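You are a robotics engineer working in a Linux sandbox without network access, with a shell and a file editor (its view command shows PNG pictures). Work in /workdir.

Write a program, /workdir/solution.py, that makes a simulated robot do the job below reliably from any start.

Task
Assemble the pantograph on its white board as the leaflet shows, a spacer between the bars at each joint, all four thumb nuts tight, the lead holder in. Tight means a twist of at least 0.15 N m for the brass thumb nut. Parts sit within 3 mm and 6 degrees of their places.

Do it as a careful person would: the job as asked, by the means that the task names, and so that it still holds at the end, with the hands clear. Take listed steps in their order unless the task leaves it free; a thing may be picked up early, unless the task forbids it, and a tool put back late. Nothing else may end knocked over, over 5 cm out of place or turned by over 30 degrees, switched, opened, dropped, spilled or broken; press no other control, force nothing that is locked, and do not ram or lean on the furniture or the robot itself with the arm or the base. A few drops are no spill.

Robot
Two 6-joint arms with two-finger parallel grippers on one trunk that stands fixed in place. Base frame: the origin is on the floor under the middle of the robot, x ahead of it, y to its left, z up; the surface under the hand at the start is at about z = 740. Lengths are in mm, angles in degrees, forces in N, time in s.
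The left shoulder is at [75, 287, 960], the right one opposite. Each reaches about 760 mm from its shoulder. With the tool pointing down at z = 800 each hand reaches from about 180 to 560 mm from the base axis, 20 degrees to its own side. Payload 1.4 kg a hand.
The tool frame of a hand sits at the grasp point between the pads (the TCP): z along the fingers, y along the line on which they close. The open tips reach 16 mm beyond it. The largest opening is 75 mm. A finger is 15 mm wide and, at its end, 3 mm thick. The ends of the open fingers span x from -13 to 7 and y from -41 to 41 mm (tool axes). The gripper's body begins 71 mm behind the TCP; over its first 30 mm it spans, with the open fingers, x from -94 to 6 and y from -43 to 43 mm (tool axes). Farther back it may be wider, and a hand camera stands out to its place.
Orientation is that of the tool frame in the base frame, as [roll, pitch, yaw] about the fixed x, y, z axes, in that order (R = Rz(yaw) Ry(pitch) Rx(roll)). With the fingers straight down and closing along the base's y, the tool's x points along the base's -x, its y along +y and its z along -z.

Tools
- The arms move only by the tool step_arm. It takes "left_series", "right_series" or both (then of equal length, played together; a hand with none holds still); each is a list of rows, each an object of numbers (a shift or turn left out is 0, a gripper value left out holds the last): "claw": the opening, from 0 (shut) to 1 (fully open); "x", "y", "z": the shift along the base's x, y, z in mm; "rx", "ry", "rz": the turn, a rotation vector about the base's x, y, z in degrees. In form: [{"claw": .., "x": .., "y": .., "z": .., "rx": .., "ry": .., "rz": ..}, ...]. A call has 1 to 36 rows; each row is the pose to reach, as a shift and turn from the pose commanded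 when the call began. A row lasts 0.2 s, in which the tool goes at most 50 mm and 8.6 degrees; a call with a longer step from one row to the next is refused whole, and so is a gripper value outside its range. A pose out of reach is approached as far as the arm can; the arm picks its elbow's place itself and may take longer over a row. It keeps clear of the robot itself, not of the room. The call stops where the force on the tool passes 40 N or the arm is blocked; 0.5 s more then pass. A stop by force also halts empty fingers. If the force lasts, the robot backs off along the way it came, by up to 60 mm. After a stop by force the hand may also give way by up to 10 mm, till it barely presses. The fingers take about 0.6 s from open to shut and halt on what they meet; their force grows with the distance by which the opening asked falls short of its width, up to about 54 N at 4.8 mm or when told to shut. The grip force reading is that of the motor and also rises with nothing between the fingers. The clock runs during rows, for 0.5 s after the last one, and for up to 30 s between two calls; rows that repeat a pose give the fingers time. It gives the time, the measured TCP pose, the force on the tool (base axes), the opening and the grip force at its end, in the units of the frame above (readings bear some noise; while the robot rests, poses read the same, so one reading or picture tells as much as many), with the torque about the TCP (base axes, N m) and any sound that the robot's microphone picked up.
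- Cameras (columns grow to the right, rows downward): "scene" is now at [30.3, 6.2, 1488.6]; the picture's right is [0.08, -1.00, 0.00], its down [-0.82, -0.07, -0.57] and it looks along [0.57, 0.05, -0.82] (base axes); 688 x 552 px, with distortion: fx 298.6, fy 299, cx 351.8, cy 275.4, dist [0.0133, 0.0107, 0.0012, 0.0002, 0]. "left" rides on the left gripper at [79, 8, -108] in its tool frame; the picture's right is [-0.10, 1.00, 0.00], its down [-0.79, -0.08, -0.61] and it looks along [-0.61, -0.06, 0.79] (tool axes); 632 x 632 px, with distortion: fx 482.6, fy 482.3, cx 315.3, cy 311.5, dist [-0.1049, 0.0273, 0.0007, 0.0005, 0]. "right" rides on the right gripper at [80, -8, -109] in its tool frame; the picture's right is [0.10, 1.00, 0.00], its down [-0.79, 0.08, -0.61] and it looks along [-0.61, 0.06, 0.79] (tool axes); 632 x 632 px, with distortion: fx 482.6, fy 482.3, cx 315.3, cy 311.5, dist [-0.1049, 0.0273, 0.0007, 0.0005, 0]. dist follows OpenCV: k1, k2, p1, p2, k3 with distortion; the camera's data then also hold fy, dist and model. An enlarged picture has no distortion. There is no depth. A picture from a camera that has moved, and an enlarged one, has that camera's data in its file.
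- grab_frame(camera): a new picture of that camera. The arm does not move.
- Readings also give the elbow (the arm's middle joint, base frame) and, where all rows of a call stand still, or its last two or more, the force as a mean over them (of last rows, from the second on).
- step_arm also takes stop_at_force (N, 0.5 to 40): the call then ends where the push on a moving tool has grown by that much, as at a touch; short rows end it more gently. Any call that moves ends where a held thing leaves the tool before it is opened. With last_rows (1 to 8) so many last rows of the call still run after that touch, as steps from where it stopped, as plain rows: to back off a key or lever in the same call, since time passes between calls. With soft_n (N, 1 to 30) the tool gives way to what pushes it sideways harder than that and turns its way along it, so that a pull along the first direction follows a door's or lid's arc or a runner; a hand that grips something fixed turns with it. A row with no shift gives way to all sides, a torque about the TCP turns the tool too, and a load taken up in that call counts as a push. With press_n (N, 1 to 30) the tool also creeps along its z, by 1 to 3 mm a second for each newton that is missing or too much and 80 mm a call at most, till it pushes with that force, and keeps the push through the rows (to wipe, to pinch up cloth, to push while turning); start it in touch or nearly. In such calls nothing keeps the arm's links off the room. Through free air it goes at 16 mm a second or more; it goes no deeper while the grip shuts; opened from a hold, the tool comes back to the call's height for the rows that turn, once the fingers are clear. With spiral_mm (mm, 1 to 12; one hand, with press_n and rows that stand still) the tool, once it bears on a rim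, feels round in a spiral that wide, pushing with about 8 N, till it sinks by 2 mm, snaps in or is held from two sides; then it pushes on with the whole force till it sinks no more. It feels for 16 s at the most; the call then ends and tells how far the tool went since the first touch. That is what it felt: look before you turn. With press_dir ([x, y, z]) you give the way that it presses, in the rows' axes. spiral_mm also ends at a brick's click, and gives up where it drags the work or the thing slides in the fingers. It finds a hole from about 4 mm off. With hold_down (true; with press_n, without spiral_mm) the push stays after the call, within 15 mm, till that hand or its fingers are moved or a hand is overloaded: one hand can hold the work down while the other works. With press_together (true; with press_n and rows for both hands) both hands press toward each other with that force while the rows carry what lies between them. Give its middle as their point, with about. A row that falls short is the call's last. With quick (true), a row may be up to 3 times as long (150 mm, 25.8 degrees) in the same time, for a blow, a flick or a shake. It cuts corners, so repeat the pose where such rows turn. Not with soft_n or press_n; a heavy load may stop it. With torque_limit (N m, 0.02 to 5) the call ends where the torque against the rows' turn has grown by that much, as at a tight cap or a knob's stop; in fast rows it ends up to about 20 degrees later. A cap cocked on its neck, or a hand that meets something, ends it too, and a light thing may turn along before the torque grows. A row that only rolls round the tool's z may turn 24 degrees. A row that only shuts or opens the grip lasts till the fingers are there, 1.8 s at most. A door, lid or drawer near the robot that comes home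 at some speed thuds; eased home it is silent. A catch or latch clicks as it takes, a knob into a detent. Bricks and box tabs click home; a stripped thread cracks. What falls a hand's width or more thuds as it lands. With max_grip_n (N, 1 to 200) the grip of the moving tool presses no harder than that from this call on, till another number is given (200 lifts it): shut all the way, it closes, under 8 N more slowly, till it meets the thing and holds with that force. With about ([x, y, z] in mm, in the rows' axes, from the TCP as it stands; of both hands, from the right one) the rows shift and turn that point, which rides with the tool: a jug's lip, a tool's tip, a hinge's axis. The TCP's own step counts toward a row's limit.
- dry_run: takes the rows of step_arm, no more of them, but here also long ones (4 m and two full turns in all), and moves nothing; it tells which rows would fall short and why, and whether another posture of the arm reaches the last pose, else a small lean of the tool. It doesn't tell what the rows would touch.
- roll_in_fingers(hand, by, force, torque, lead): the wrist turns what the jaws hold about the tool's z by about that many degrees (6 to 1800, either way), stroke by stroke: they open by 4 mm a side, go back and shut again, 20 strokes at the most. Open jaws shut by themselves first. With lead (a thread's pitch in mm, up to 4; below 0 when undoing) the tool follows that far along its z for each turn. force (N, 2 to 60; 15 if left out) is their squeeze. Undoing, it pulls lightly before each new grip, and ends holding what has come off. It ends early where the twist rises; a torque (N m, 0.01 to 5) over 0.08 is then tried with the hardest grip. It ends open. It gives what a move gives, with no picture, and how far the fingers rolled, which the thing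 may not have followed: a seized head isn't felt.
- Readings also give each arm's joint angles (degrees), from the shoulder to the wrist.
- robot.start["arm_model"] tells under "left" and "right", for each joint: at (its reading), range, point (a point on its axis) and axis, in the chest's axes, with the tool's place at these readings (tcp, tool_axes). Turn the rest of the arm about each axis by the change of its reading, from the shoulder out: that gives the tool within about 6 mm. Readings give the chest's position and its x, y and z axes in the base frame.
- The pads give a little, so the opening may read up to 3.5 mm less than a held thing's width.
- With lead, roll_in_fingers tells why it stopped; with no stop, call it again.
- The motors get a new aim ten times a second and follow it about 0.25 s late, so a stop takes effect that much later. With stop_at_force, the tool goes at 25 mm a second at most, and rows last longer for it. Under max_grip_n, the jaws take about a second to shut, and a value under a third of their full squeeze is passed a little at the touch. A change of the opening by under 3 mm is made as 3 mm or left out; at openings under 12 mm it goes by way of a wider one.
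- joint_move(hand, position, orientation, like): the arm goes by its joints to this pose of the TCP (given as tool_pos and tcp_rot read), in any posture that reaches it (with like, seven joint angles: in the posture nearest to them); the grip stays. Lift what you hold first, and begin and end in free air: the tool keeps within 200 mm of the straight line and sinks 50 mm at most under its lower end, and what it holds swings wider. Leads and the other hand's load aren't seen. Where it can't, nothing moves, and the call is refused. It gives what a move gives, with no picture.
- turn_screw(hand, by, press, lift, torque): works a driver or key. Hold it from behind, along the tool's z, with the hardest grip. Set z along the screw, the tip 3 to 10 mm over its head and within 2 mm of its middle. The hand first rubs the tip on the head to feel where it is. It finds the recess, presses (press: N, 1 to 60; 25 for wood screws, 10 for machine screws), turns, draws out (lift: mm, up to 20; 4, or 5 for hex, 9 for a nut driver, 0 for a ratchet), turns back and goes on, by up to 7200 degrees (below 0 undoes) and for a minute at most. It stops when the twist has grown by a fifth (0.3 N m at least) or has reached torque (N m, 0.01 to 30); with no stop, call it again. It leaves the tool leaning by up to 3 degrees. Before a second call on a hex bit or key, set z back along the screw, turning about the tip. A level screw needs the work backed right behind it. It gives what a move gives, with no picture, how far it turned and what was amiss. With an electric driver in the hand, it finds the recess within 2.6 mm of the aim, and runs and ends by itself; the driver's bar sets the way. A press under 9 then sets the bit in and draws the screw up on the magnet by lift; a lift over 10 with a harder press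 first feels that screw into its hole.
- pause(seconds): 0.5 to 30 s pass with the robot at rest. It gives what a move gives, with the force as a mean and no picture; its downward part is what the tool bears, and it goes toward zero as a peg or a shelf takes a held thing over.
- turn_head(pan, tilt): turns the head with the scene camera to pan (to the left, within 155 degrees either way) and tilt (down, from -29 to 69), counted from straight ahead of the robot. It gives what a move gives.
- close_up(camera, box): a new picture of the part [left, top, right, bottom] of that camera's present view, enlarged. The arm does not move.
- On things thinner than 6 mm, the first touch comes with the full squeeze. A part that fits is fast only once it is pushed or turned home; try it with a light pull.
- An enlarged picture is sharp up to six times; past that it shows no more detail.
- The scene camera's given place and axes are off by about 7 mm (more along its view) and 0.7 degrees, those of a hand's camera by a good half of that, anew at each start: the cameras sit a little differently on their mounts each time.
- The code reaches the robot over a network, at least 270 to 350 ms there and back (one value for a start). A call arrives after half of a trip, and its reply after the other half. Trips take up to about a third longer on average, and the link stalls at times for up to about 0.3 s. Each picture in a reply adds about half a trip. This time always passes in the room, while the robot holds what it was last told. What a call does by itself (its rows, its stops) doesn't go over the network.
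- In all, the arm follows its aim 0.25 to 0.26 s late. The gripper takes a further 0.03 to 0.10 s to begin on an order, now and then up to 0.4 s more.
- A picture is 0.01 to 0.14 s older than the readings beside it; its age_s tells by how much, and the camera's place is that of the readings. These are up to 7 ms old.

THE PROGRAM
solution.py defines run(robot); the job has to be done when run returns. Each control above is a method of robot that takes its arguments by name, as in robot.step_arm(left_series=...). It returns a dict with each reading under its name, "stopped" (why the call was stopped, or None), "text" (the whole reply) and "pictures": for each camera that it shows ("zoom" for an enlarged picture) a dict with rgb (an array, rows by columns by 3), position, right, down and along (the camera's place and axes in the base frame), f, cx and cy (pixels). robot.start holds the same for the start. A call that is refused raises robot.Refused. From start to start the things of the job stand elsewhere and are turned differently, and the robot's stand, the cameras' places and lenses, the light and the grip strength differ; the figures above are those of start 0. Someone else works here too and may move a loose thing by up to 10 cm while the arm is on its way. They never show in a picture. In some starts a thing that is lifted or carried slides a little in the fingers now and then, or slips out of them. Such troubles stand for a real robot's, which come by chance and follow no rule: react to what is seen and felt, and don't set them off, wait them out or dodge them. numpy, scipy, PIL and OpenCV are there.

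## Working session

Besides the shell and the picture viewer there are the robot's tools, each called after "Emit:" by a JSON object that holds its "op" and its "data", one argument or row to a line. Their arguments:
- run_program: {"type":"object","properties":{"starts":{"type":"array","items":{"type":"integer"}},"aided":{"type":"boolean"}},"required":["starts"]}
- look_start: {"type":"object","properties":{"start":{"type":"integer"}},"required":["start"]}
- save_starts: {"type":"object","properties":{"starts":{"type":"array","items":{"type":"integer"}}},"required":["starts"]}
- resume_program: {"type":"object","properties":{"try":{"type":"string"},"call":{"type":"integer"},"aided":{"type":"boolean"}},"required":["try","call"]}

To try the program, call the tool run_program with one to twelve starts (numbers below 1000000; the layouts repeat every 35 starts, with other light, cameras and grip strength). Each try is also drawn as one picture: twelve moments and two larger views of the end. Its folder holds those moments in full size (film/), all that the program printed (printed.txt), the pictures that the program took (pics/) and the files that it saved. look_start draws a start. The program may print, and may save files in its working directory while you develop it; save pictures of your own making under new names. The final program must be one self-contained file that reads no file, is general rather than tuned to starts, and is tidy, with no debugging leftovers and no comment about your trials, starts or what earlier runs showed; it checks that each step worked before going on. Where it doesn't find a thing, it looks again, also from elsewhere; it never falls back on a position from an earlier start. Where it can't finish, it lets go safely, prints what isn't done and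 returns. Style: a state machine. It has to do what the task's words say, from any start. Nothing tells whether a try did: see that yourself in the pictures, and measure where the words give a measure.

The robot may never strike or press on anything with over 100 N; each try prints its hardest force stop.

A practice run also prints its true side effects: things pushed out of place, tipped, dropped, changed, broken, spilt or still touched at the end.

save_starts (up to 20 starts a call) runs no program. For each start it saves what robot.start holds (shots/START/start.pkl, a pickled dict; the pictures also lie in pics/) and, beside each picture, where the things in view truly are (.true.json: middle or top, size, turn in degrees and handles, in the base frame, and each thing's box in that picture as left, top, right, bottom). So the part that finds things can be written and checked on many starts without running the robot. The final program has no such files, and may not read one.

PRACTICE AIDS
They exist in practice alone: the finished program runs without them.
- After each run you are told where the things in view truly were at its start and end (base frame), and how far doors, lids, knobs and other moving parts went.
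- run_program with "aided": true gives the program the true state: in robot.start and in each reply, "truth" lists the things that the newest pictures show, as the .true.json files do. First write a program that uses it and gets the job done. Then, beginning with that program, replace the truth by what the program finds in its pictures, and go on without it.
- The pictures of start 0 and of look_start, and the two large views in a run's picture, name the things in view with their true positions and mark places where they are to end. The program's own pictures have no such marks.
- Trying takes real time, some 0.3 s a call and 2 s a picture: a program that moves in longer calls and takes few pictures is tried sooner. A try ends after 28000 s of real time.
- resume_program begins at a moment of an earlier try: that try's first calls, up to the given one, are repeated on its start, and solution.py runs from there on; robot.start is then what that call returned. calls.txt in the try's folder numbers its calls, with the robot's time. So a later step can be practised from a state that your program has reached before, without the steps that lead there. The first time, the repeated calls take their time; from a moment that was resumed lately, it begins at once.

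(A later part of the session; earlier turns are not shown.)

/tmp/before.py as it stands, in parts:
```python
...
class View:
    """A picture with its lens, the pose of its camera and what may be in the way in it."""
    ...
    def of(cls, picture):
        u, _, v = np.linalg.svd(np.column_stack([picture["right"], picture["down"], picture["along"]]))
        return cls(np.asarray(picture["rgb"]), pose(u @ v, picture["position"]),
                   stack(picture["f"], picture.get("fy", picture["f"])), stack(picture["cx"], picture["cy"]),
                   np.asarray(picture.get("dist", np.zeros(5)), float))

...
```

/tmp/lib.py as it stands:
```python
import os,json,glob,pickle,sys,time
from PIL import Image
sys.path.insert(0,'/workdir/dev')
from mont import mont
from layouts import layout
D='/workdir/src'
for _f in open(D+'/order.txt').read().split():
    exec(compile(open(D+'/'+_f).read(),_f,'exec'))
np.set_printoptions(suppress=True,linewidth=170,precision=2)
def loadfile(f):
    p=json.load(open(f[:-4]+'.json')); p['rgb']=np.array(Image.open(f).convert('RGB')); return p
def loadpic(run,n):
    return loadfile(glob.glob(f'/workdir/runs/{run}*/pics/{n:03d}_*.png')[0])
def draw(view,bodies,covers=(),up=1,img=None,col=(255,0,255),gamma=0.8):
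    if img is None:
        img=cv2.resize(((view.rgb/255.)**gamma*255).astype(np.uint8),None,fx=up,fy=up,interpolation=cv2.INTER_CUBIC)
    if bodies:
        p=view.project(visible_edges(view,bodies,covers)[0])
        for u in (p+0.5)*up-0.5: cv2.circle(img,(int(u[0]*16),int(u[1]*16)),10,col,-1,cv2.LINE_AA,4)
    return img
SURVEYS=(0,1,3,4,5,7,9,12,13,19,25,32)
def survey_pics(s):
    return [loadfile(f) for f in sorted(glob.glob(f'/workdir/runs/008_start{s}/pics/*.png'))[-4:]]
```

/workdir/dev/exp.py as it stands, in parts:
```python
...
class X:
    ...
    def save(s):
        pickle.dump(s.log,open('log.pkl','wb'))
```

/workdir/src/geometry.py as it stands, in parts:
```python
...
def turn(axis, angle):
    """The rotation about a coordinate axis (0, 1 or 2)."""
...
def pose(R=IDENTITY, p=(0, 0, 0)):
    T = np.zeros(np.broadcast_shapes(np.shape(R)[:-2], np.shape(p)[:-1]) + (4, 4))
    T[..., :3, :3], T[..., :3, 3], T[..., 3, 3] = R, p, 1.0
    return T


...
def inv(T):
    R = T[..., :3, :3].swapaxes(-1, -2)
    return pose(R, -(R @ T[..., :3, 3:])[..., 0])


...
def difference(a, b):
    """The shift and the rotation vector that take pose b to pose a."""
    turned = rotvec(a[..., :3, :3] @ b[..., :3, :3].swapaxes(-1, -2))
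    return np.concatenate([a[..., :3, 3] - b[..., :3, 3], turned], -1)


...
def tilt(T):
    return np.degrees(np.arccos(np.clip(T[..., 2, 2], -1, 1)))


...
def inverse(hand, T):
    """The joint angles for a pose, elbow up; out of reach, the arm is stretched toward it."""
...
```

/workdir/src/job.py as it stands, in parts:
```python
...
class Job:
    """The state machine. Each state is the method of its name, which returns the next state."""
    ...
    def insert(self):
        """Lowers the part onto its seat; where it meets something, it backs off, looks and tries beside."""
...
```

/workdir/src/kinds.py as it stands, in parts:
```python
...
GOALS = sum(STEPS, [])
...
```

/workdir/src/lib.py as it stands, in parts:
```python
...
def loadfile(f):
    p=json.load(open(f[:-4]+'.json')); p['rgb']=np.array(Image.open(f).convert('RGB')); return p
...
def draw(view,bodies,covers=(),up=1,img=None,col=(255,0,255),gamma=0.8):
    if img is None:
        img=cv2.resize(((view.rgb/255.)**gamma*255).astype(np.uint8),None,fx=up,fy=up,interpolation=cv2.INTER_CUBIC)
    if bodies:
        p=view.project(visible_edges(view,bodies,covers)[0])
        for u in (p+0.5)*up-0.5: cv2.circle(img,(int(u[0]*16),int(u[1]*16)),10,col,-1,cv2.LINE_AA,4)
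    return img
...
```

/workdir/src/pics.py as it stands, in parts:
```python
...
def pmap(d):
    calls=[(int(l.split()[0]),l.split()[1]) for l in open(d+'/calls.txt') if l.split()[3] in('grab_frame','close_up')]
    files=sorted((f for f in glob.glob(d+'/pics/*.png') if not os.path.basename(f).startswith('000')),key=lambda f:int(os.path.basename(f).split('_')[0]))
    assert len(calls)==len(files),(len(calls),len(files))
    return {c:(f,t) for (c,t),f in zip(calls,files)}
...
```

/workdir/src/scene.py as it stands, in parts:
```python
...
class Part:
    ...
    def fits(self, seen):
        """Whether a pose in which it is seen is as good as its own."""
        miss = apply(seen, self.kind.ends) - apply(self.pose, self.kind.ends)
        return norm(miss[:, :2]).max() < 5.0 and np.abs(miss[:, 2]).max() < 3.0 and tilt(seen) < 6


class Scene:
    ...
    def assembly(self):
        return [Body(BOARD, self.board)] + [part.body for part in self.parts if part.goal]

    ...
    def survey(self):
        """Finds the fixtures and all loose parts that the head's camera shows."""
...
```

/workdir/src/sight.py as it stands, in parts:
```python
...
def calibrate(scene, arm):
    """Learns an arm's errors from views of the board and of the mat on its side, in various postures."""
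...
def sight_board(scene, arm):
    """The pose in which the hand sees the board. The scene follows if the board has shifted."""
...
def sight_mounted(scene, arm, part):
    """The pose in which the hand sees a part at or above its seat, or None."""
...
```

View /tmp/m.png

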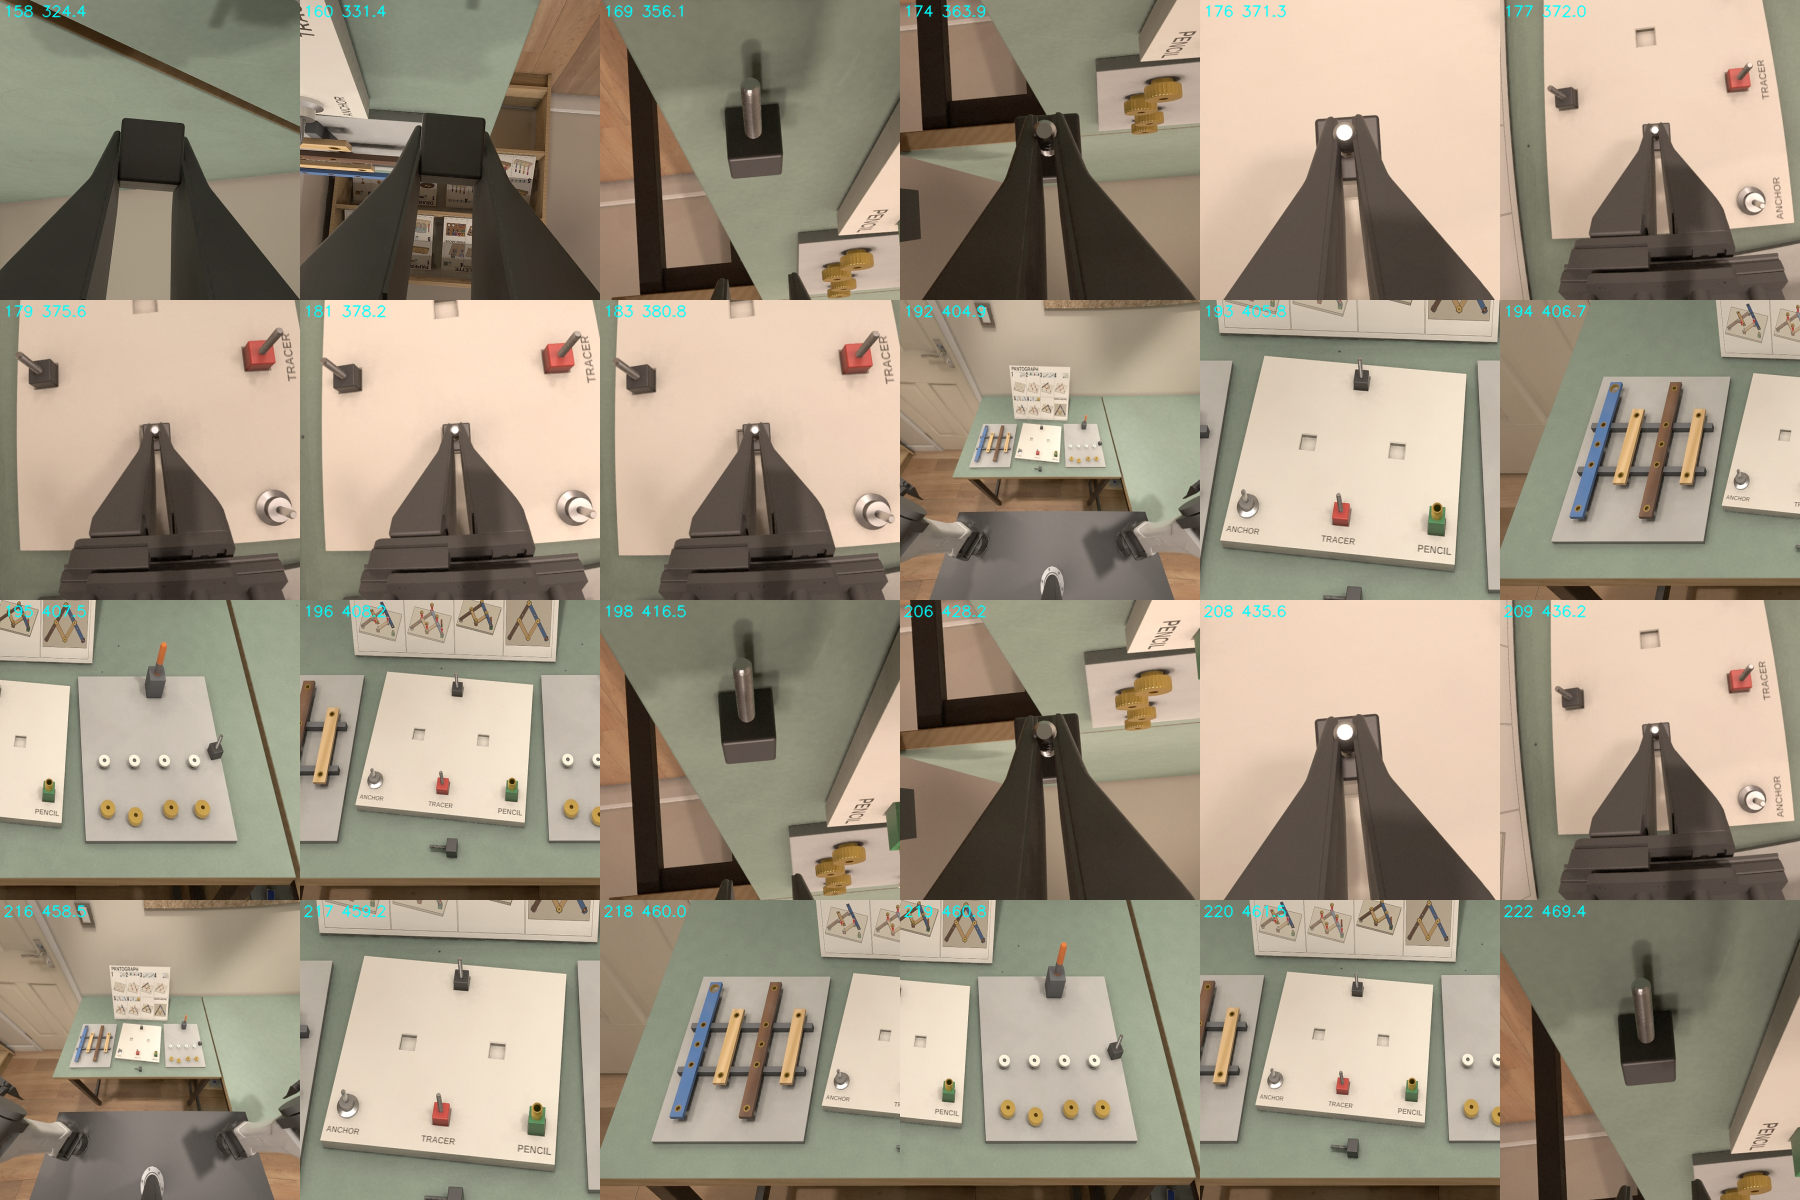

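```bash
cd /workdir; cat > /tmp/q.py <<'E'
import sys; sys.path.insert(0,'/workdir/src')
from lib import *
from pics import pmap
np.set_printoptions(precision=1)
d='/workdir/runs/034_start105'; m=pmap(d)
st=pickle.load(open(glob.glob('/workdir/shots/0/start.pkl')[0],'rb'))
r,p,y=st['left_tcp_rot']; T=pose(turn(2,y)@turn(1,p)@turn(0,r),st['left_tool_pos']); mount=inv(T)@View.of(st['pictures']['left']).camera
for c in m:
    if int(sys.argv[1])<=c<=int(sys.argv[2]) and 'left' in m[c][0]:
        v=View.of(loadfile(m[c][0])); T=v.camera@inv(mount); q=inverse('left',T)
        print(c,m[c][1],T[:3,3],'lean %.0f'%(180-tilt(T)),'q',q)
E
python3 /tmp/q.py 100 420; sed -n 176,192p runs/034_start105/calls.txt; sed -n 207,216p runs/034_start105/calls.txt; cat runs/034_start105/pics/$(ls runs/034_start105/pics | grep left.json | sed -n 20p)
```

```text
140 286.9 [657.   71.7 858.2] lean 44 q [21.2 61.8 47.1 27.2 93.5  8.8]
142 290.7 [655.2  75.6 808.8] lean 43 q [21.  64.7 52.5 19.8 93.8  9.2]
144 293.3 [653.7  72.8 810.4] lean 43 q [21.3 64.1 53.5 19.1 93.7  8.8]
177 372.0 [576.  158.1 854.3] lean 42 q [-0.2 73.7 32.5 76.  48.3 85.8]
179 375.6 [578.8 159.4 803.9] lean 42 q [-0.4 79.1 33.4 70.3 48.  86.7]
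181 378.2 [582.  158.6 807.5] lean 43 q [-0.4 80.9 29.2 72.4 47.5 86.1]
183 380.8 [583.2 156.9 803.9] lean 43 q [-0.2 82.8 26.1 73.7 47.5 86.3]
209 436.2 [580.6 159.1 861.4] lean 42 q [-0.3 75.  28.4 78.  48.2 86. ]
232 487.9 [575.6 158.2 852.7] lean 47 q [-1.  75.  33.2 75.5 43.4 85.5]
234 491.6 [580.3 159.8 806. ] lean 47 q [-1.2 81.5 30.9 71.3 43.2 85.9]
236 494.3 [582.5 159.  804.2] lean 47 q [-1.1 82.6 29.1 71.6 43.2 86. ]
238 496.9 [581.9 158.1 804.9] lean 47 q [-1.  84.  26.1 73.8 43.2 85.5]
240 499.4 [580.8 158.8 803.8] lean 47 q [-1.1 82.7 29.  72.3 43.2 86. ]
242 502.0 [579.4 157.6 802.1] lean 47 q [-1.  82.5 29.7 72.  43.2 86.2]
288 584.7 [555.4 163.6 837.9] lean 22 q [ 14.4  49.3  67.   42.8  81.6 -20.3]
290 587.5 [554.9 162.7 822.6] lean 23 q [ 14.5  49.9  69.5  39.4  81.7 -20.2]
292 590.1 [558.4 161.9 821.7] lean 24 q [ 14.5  49.7  70.3  37.5  81.7 -20.1]
294 592.6 [555.7 161.5 821.6] lean 23 q [ 14.6  49.8  70.1  38.4  81.7 -19.9]
296 595.2 [555.1 161.1 821.1] lean 23 q [ 14.7  49.6  70.6  38.   81.7 -19.8]
298 597.9 [552.1 160.8 820.8] lean 22 q [ 14.8  49.7  70.3  38.9  81.9 -19.6]
308 611.0 [545.9 162.2 802.3] lean 22 q [ 14.9  50.3  73.4  36.   82.1 -19.3]
310 613.6 [546.4 162.1 802.1] lean 22 q [ 14.8  50.5  73.1  36.1  81.8 -19.4]
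312 616.1 [546.1 162.5 802.7] lean 22 q [ 14.7  50.2  73.5  35.8  81.7 -19.6]
314 618.7 [546.4 162.9 803.1] lean 22 q [ 14.6  50.2  73.5  35.8  81.4 -19.7]
316 621.4 [546.4 162.6 803. ] lean 22 q [ 14.6  50.1  73.7  35.6  81.4 -19.7]
318 624.0 [547.1 162.7 803.1] lean 22 q [ 14.6  50.3  73.3  35.9  81.4 -19.8]
324 631.7 [548.  162.9 803.2] lean 23 q [ 14.4  49.9  74.1  34.8  81.  -19.7]
326 634.3 [548.  163.2 804.9] lean 23 q [ 14.3  49.8  73.9  35.2  80.7 -19.8]
328 636.9 [548.1 162.7 802.9] lean 23 q [ 14.3  49.6  74.9  33.9  80.7 -19.6]
330 639.5 [547.7 162.6 805.3] lean 23 q [ 14.3  49.4  74.7  34.4  80.5 -19.7]
332 642.1 [548.6 162.8 806.6] lean 24 q [ 14.1  49.   75.2  33.8  80.2 -19.7]
334 644.6 [549.8 161.9 806.2] lean 24 q [ 14.2  49.   75.3  33.2  80.3 -19.7]
344 656.3 [552.2 161.5 795.5] lean 25 q [ 14.2  49.5  77.4  29.5  80.1 -19.8]
346 658.9 [552.3 162.2 796.4] lean 26 q [ 14.1  49.2  77.7  29.2  80.1 -19.6]
348 661.4 [552.4 162.6 796.1] lean 26 q [ 14.   49.   78.3  28.6  80.  -19.6]
350 664.0 [552.2 162.5 796.7] lean 26 q [ 14.1  48.9  78.4  28.6  80.2 -19.7]
352 666.6 [552.1 162.4 798.1] lean 26 q [ 14.1  49.1  77.5  29.6  80.3 -19.5]
354 669.1 [552.1 163.  797.3] lean 26 q [ 14.   48.9  78.1  29.   80.3 -19.6]
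360 676.5 [552.2 163.4 795.1] lean 26 q [ 13.9  48.9  78.7  28.   79.9 -19.5]
362 679.1 [552.6 163.3 798.4] lean 26 q [ 13.8  49.2  77.3  29.9  79.8 -19.4]
364 681.7 [552.3 163.3 797.7] lean 25 q [ 13.9  49.5  76.8  30.4  80.1 -19.7]
366 684.3 [552.7 163.8 796.5] lean 25 q [ 14.   49.4  77.4  29.6  80.5 -19.5]
371 690.0 [552.6 164.2 794.2] lean 25 q [ 13.9  49.6  77.6  29.2  80.4 -19.5]
373 692.6 [552.3 163.1 795.1] lean 25 q [ 14.1  49.6  77.4  29.5  80.5 -19.2]
375 695.2 [552.1 162.5 795.6] lean 25 q [ 14.1  49.7  77.   30.   80.4 -19.5]
377 697.9 [551.9 162.4 794.1] lean 26 q [ 14.1  49.4  78.   28.8  80.4 -19.4]
379 700.5 [551.9 161.9 795.1] lean 25 q [ 14.3  49.3  77.9  29.   80.6 -19.4]
381 703.0 [551.9 162.1 794.6] lean 25 q [ 14.1  49.8  77.   29.9  80.3 -19.6]
400 730.0 [501.3  68.7 835.4] lean 13 q [27.6 55.5 55.  56.8 88.  -7.2]
402 733.0 [499.8  72.1 819.9] lean 13 q [27.2 55.2 59.2 52.9 87.4 -8.1]
404 735.8 [500.   70.6 818.1] lean 13 q [27.4 55.4 59.3 52.4 87.7 -7.2]
406 738.4 [502.3  69.8 821.1] lean 13 q [27.4 55.6 58.2 53.  87.7 -7.2]
408 741.1 [500.1  71.5 818.5] lean 13 q [27.3 55.3 59.4 52.4 87.8 -7.2]
176 371.3 s close_up
177 372.0 s grab_frame
178 375.3 s step_arm
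179 375.6 s grab_frame
180 377.9 s step_arm
181 378.2 s grab_frame
182 380.5 s step_arm
183 380.8 s grab_frame
184 382.6 s step_arm
185 384.2 s step_arm
186 385.6 s step_arm
187 387.0 s step_arm
188 393.5 s step_arm
189 396.8 s step_arm
190 398.1 s step_arm
191 404.6 s step_arm
192 404.9 s grab_frame
207 435.2 s step_arm
208 435.6 s close_up
209 436.2 s grab_frame
210 438.6 s step_arm
211 440.1 s step_arm
212 446.9 s step_arm
213 450.4 s step_arm
214 451.6 s step_arm
215 458.1 s step_arm
216 458.5 s grab_frame
{"position": [571.0, 173.1, 995.3], "right": [-0.9893, 0.1192, -0.0837], "down": [0.125, 0.9898, -0.0681], "along": [0.0747, -0.0779, -0.9942], "f": 482.6, "cx": 315.3, "cy": 311.5, "fy": 482.3, "dist": [-0.1049, 0.0273, 0.0007, 0.0005, 0], "model": "radial", "age_s": 0.027}
```

```bash
cd /workdir; python3 src/pics.py 034_start105 7 270 229-262 277-312
```

```text
(no output)
```

View /tmp/m.png

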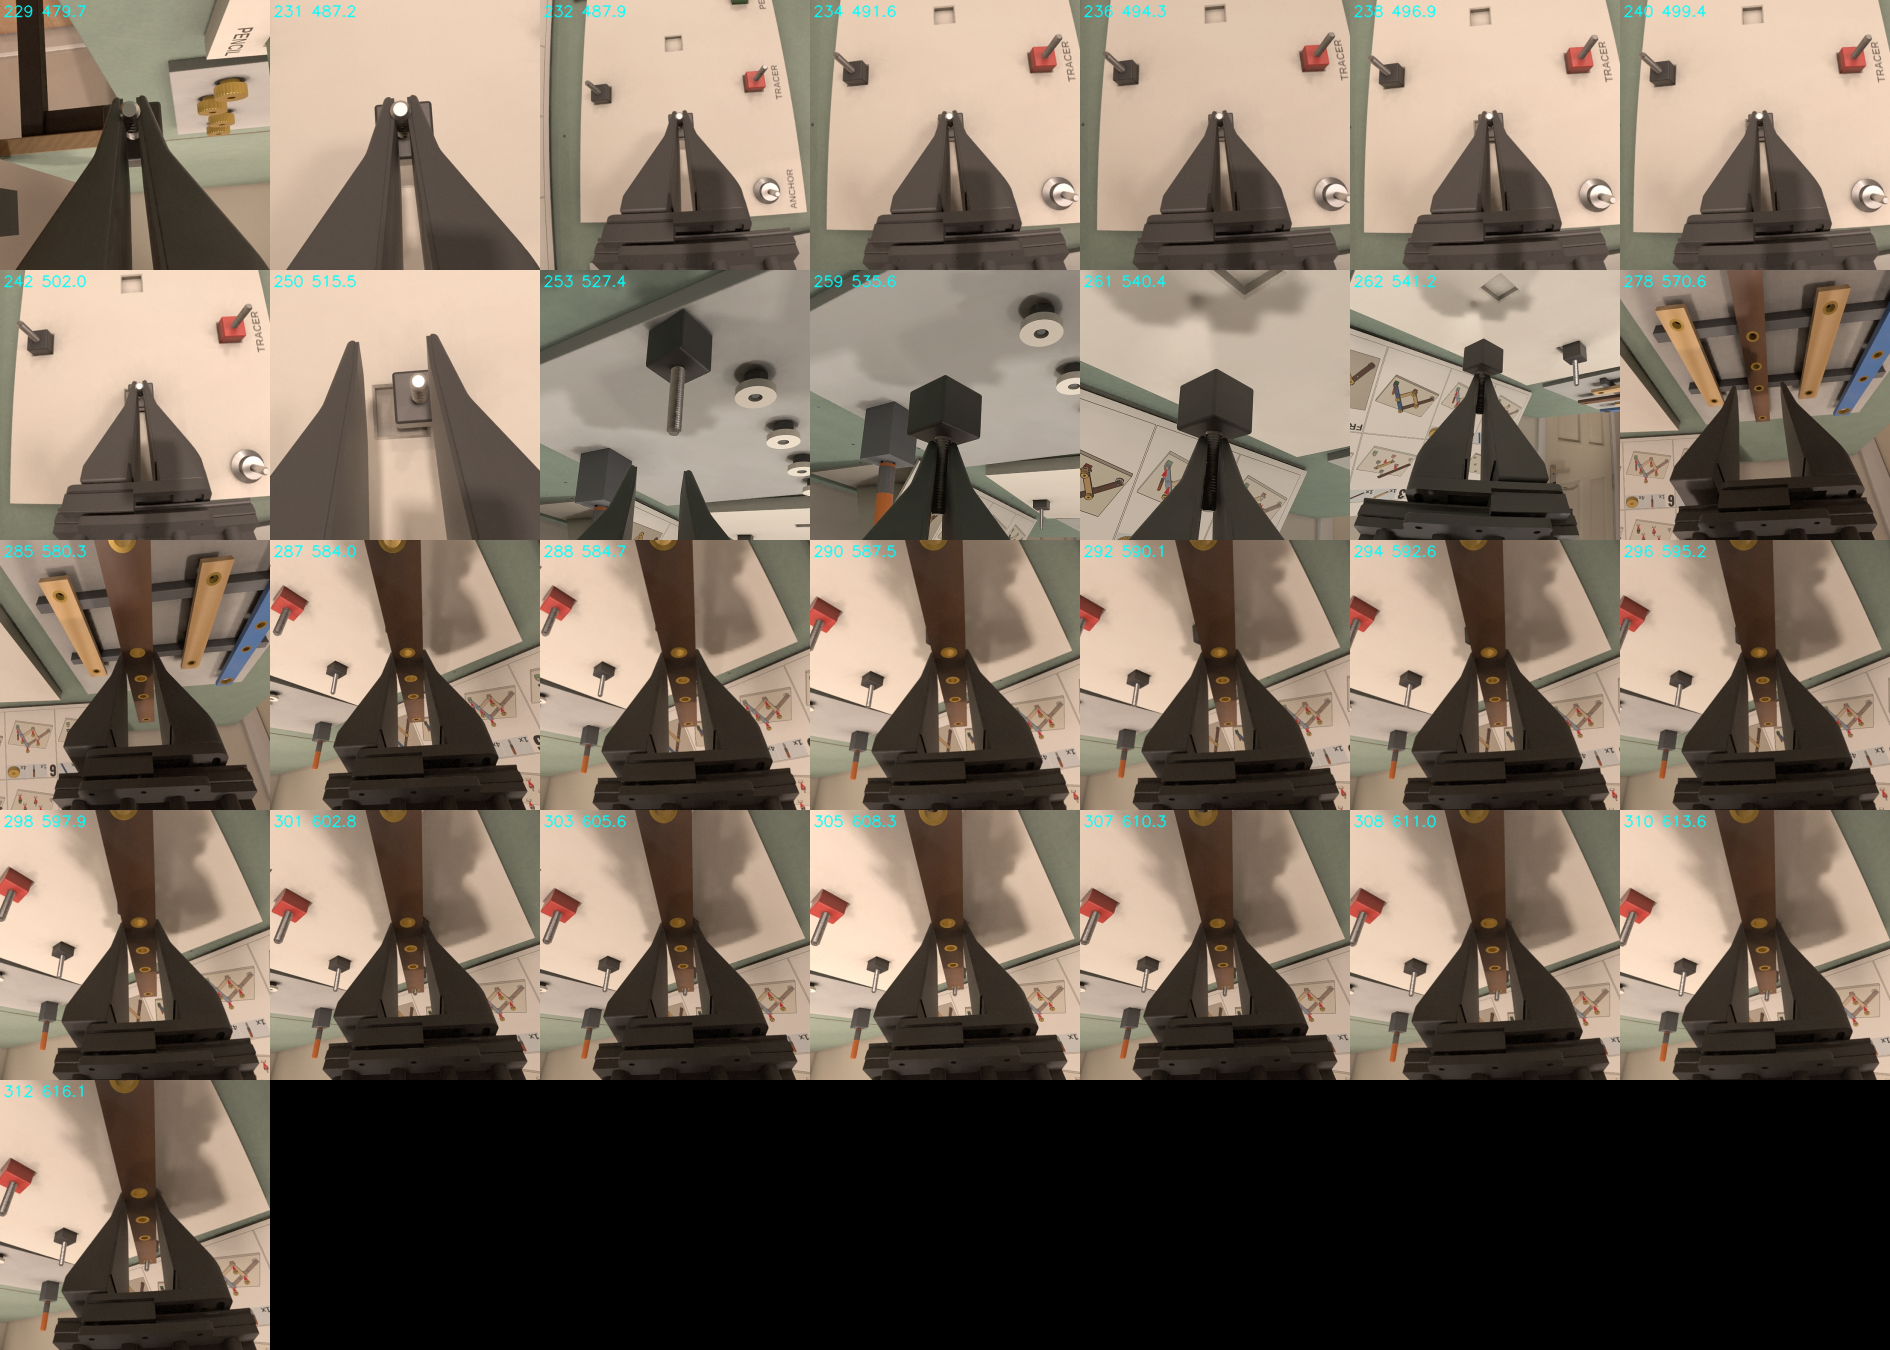

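Emit:
{"op": "save_starts", "data": {
  "starts": [105]
}}

```text
shots/105: start.pkl, pics/000_scene.true.json, pics/000_right.true.json, pics/000_left.true.json
```

```bash
cd /workdir; grep -n "def fits" -A5 old/src_031/scene.py; cat src/st_elbow.py; sed -n 242,252p runs/034_start105/calls.txt
```

```text
25:    def fits(self, seen):
26-        """Whether a pose in which it is seen is as good as its own."""
27-        miss = apply(seen, self.kind.ends) - apply(self.pose, self.kind.ends)
28-        return norm(miss[:, :2]).max() < 3.5 and np.abs(miss[:, 2]).max() < 3.0 and tilt(seen) < 6
29-
30-
import sys,glob,re
sys.path.insert(0,'/workdir/src')
from lib import *
def raw(d):
    out={}
    for l in open(d+'/raw.txt'):
        if 'step_arm' not in l: continue
        c=int(l.split()[0]); h='left' if 'left_series' in l else 'right'
        v=re.findall(r'\[([^\]]*)\]',l); p,r,F=[np.array(eval(x)) for x in v[:3]]
        T=pose(turn(2,r[2])@turn(1,r[1])@turn(0,r[0]),p)
        out[c]=(h,T,inverse(h,T),F)
    return out
if __name__=='__main__':
  np.set_printoptions(suppress=True,precision=1,linewidth=200)
  for d in sorted(glob.glob(f'/workdir/runs/{sys.argv[1]}_start*')):
    R=raw(d); S=[]
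    def flush():
        if S:
            q=np.array([s[0] for s in S]); e=np.array([s[1] for s in S])
            print(d[-3:],head,'n',len(S),'q3',q[:,2].round()[[0,-1]],'err mean',e.mean(0)[:3],'false',stops)
        S.clear()
    for l in open(d+'/log.txt'):
        m=re.match(r'\[(\d+) (\d+)s\] (.*)',l)
        if not m: continue
        c,r=int(m[1]),m[3]
        if 'TEXT' in r and 'force' in r: print('   STOP',d[-3:],c,R[c][0],R[c][1][:3,3],R[c][2],R[c][3])
        if r.startswith('TIGHTEN'): flush(); head=r[25:].replace(' joint',''); stops=[]
        if 'stroke' in r:
            if 'False' in r: S.append((R[c][2],np.array([float(x) for x in r[r.rindex('[')+1:-1].split()])))
            elif float(r.split()[1])<2140: stops.append(round(float(r.split()[1])))
    flush()
242 502.0 s grab_frame
243 504.3 s step_arm
244 506.6 s step_arm
245 508.7 s step_arm
246 509.9 s step_arm
247 511.2 s step_arm
248 513.7 s step_arm
249 515.2 s step_arm
250 515.5 s close_up
251 521.9 s step_arm
252 527.0 s step_arm
```

```bash
cd /workdir; cat > src/replay.py <<'E'
"""Offline replay of a final-build try from its pictures: survey and calibration."""
import sys; sys.path.insert(0,'/workdir/src')
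import lib
from lib import *
from pics import pmap
np.set_printoptions(precision=1)
class Tape:
    Refused=KeyError
    def __init__(s,d,start):
        s.m=pmap(d); s.order=sorted(s.m); s.k=0; s.start=pickle.load(open(f'/workdir/shots/{start}/start.pkl','rb'))
    def at(s,c): s.k=s.order.index(c); return s
    def nxt(s):
        s.k+=1; return loadfile(s.m[s.order[s.k-1]][0])
    def grab_frame(s,camera): return {'pictures':{camera:s.nxt()}}
    def close_up(s,camera,box): return {'pictures':{'zoom':s.nxt()}}
    def turn_head(s,**k): pass
def begin(d,start):
    tape=Tape(d,start); job=Job(tape)
    for arm in job.arms:
        def play(poses,gap=None,arm=arm,**k):
            if gap is not None and np.ndim(gap)==0: arm.gap=gap
        arm.play=play; arm.travel=lambda *a,**k:None
    job.survey(); job.calibrate()
    return tape,job
E
cat > /tmp/q.py <<'E'
import sys; sys.path.insert(0,'/workdir/src')
from replay import *
tape,job=begin('/workdir/runs/034_start105',105)
sc=job.scene; arm=job.arms[0]
lib.log=lambda *a: print(*[round(v,2) if isinstance(v,float) else v for v in a])
print(arm.error)
P=sc.parts
for p,g in zip(P[:3],GOALS[:3]): p.goal=g; p.pose=sc.board@g.seat
P[3].pose=None; P[4].pose=None
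arm.gap=4.5
for c in (232,234,236,238,240,242):
    tape.at(c); sight_board(sc,arm); print(c,sc.board[:3,3])
part=P[3]; part.goal=GOALS[3]; part.pose=sc.board@part.goal.seat; arm.gap=18
ims=[]
lib.overlay=lambda v,b,c=(),**k: ims.append(draw(v,b,c))
tape.at(250); seen=sight_mounted(sc,arm,part); print(difference(seen,part.pose),part.fits(seen))
lib.overlay=lambda *a,**k:None
P[4].goal=GOALS[4]; P[4].pose=sc.board@GOALS[4].seat
tape.at(272); sc.survey()
v=View.of(loadfile(tape.m[273][0])); v.camera=sc.correction@v.camera
ims.append(cv2.resize(draw(v,sc.assembly(),up=2),(1376,1104))[200:832,250:882])
Image.fromarray(np.hstack(ims)).save('/tmp/m.png')
E
python3 /tmp/q.py | grep -v seen
```

```text
[22.5  4.3 -6.   0.2 -1.6  0.3 -0.3  0.4 -0.6  3.2 -0.9 -4.5  0.   0.1  0.1  0.4  0.3  0.   0.9 -0.8 -0.4 -0.  -0.   0.1]
    search 1.0 0.92 506 [ 3.6 -0.6  1.5 -0.1 -0.   0. ]
board [ 3.6 -0.6  1.5 -0.1 -0.   0. ] 0.92 506
232 [580.2  98.1 756. ]
    search 1.0 0.84 577 [ 1.5 -1.1  1.1 -0.1  0.  -0.1]
board [ 1.5 -1.1  1.1 -0.1  0.  -0.1] 0.84 577
234 [581.6  97.  756. ]
    search 1.0 0.81 548 [ 1.3 -0.7  1.  -0.1 -0.  -0. ]
board [ 1.3 -0.7  1.  -0.1 -0.  -0. ] 0.81 548
236 [582.8  96.3 756. ]
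    search 1.0 0.83 577 [ 3.5  0.2  0.6 -0.1  0.   0.1]
board [ 3.5  0.2  0.6 -0.1  0.   0.1] 0.83 577
238 [586.4  96.5 756. ]
    search 1.0 0.78 561 [-2.9  0.4  0.8 -0.1 -0.  -0. ]
board [-2.9  0.4  0.8 -0.1 -0.  -0. ] 0.78 561
240 [583.5  96.9 756. ]
    search 1.0 0.86 580 [-0.4 -0.7  1.4 -0.1  0.  -0.2]
board [-0.4 -0.7  1.4 -0.1  0.  -0.2] 0.86 580
242 [582.9  96.3 756. ]
    search 1.0 0.52 174 [ 1.5  1.9 -0.2 -0.1  0.2  0. ]
    search 0.75 0.52 211 [ 0.5 -2.   9.6 -1.1  0.3  0.3]
mounted black pivot [ 1.5  1.9 -0.2 -0.1  0.2  0. ] 0.52 174 
[ 1.6  1.8 -0.2 -0.1  0.2  0. ] True
board 0.9 1203 [-1.2 -1.4 -0.   0.  -0.  -0. ]
mat 0.83 726 [-1.5 -1.5 -0.  -0.   0.  -0. ]
mat 0.98 451 [-2.1 -0.7 -0.   0.   0.  -0.1]
  merit green pencil socket True 0.80566114
  merit red tracer pivot True 0.85190856
  merit black pivot True 0.81409764
  merit black pivot True 0.8920077
  merit black pivot True 0.86774975
  merit long blue bar False 0.9893539
  merit long brown bar False 0.9020413
  merit short pale bar False 1.0146753
  merit short pale bar False 1.0240023
  merit lead holder False 0.74515605
  merit thumb nut False 0.91544235
  merit thumb nut False 0.9208651
  merit thumb nut False 0.928842
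  merit thumb nut False 0.9204552
  merit spacer False 0.745194
  merit spacer False 0.81053126
  merit spacer False 0.81565857
  merit spacer False 0.84318495
```

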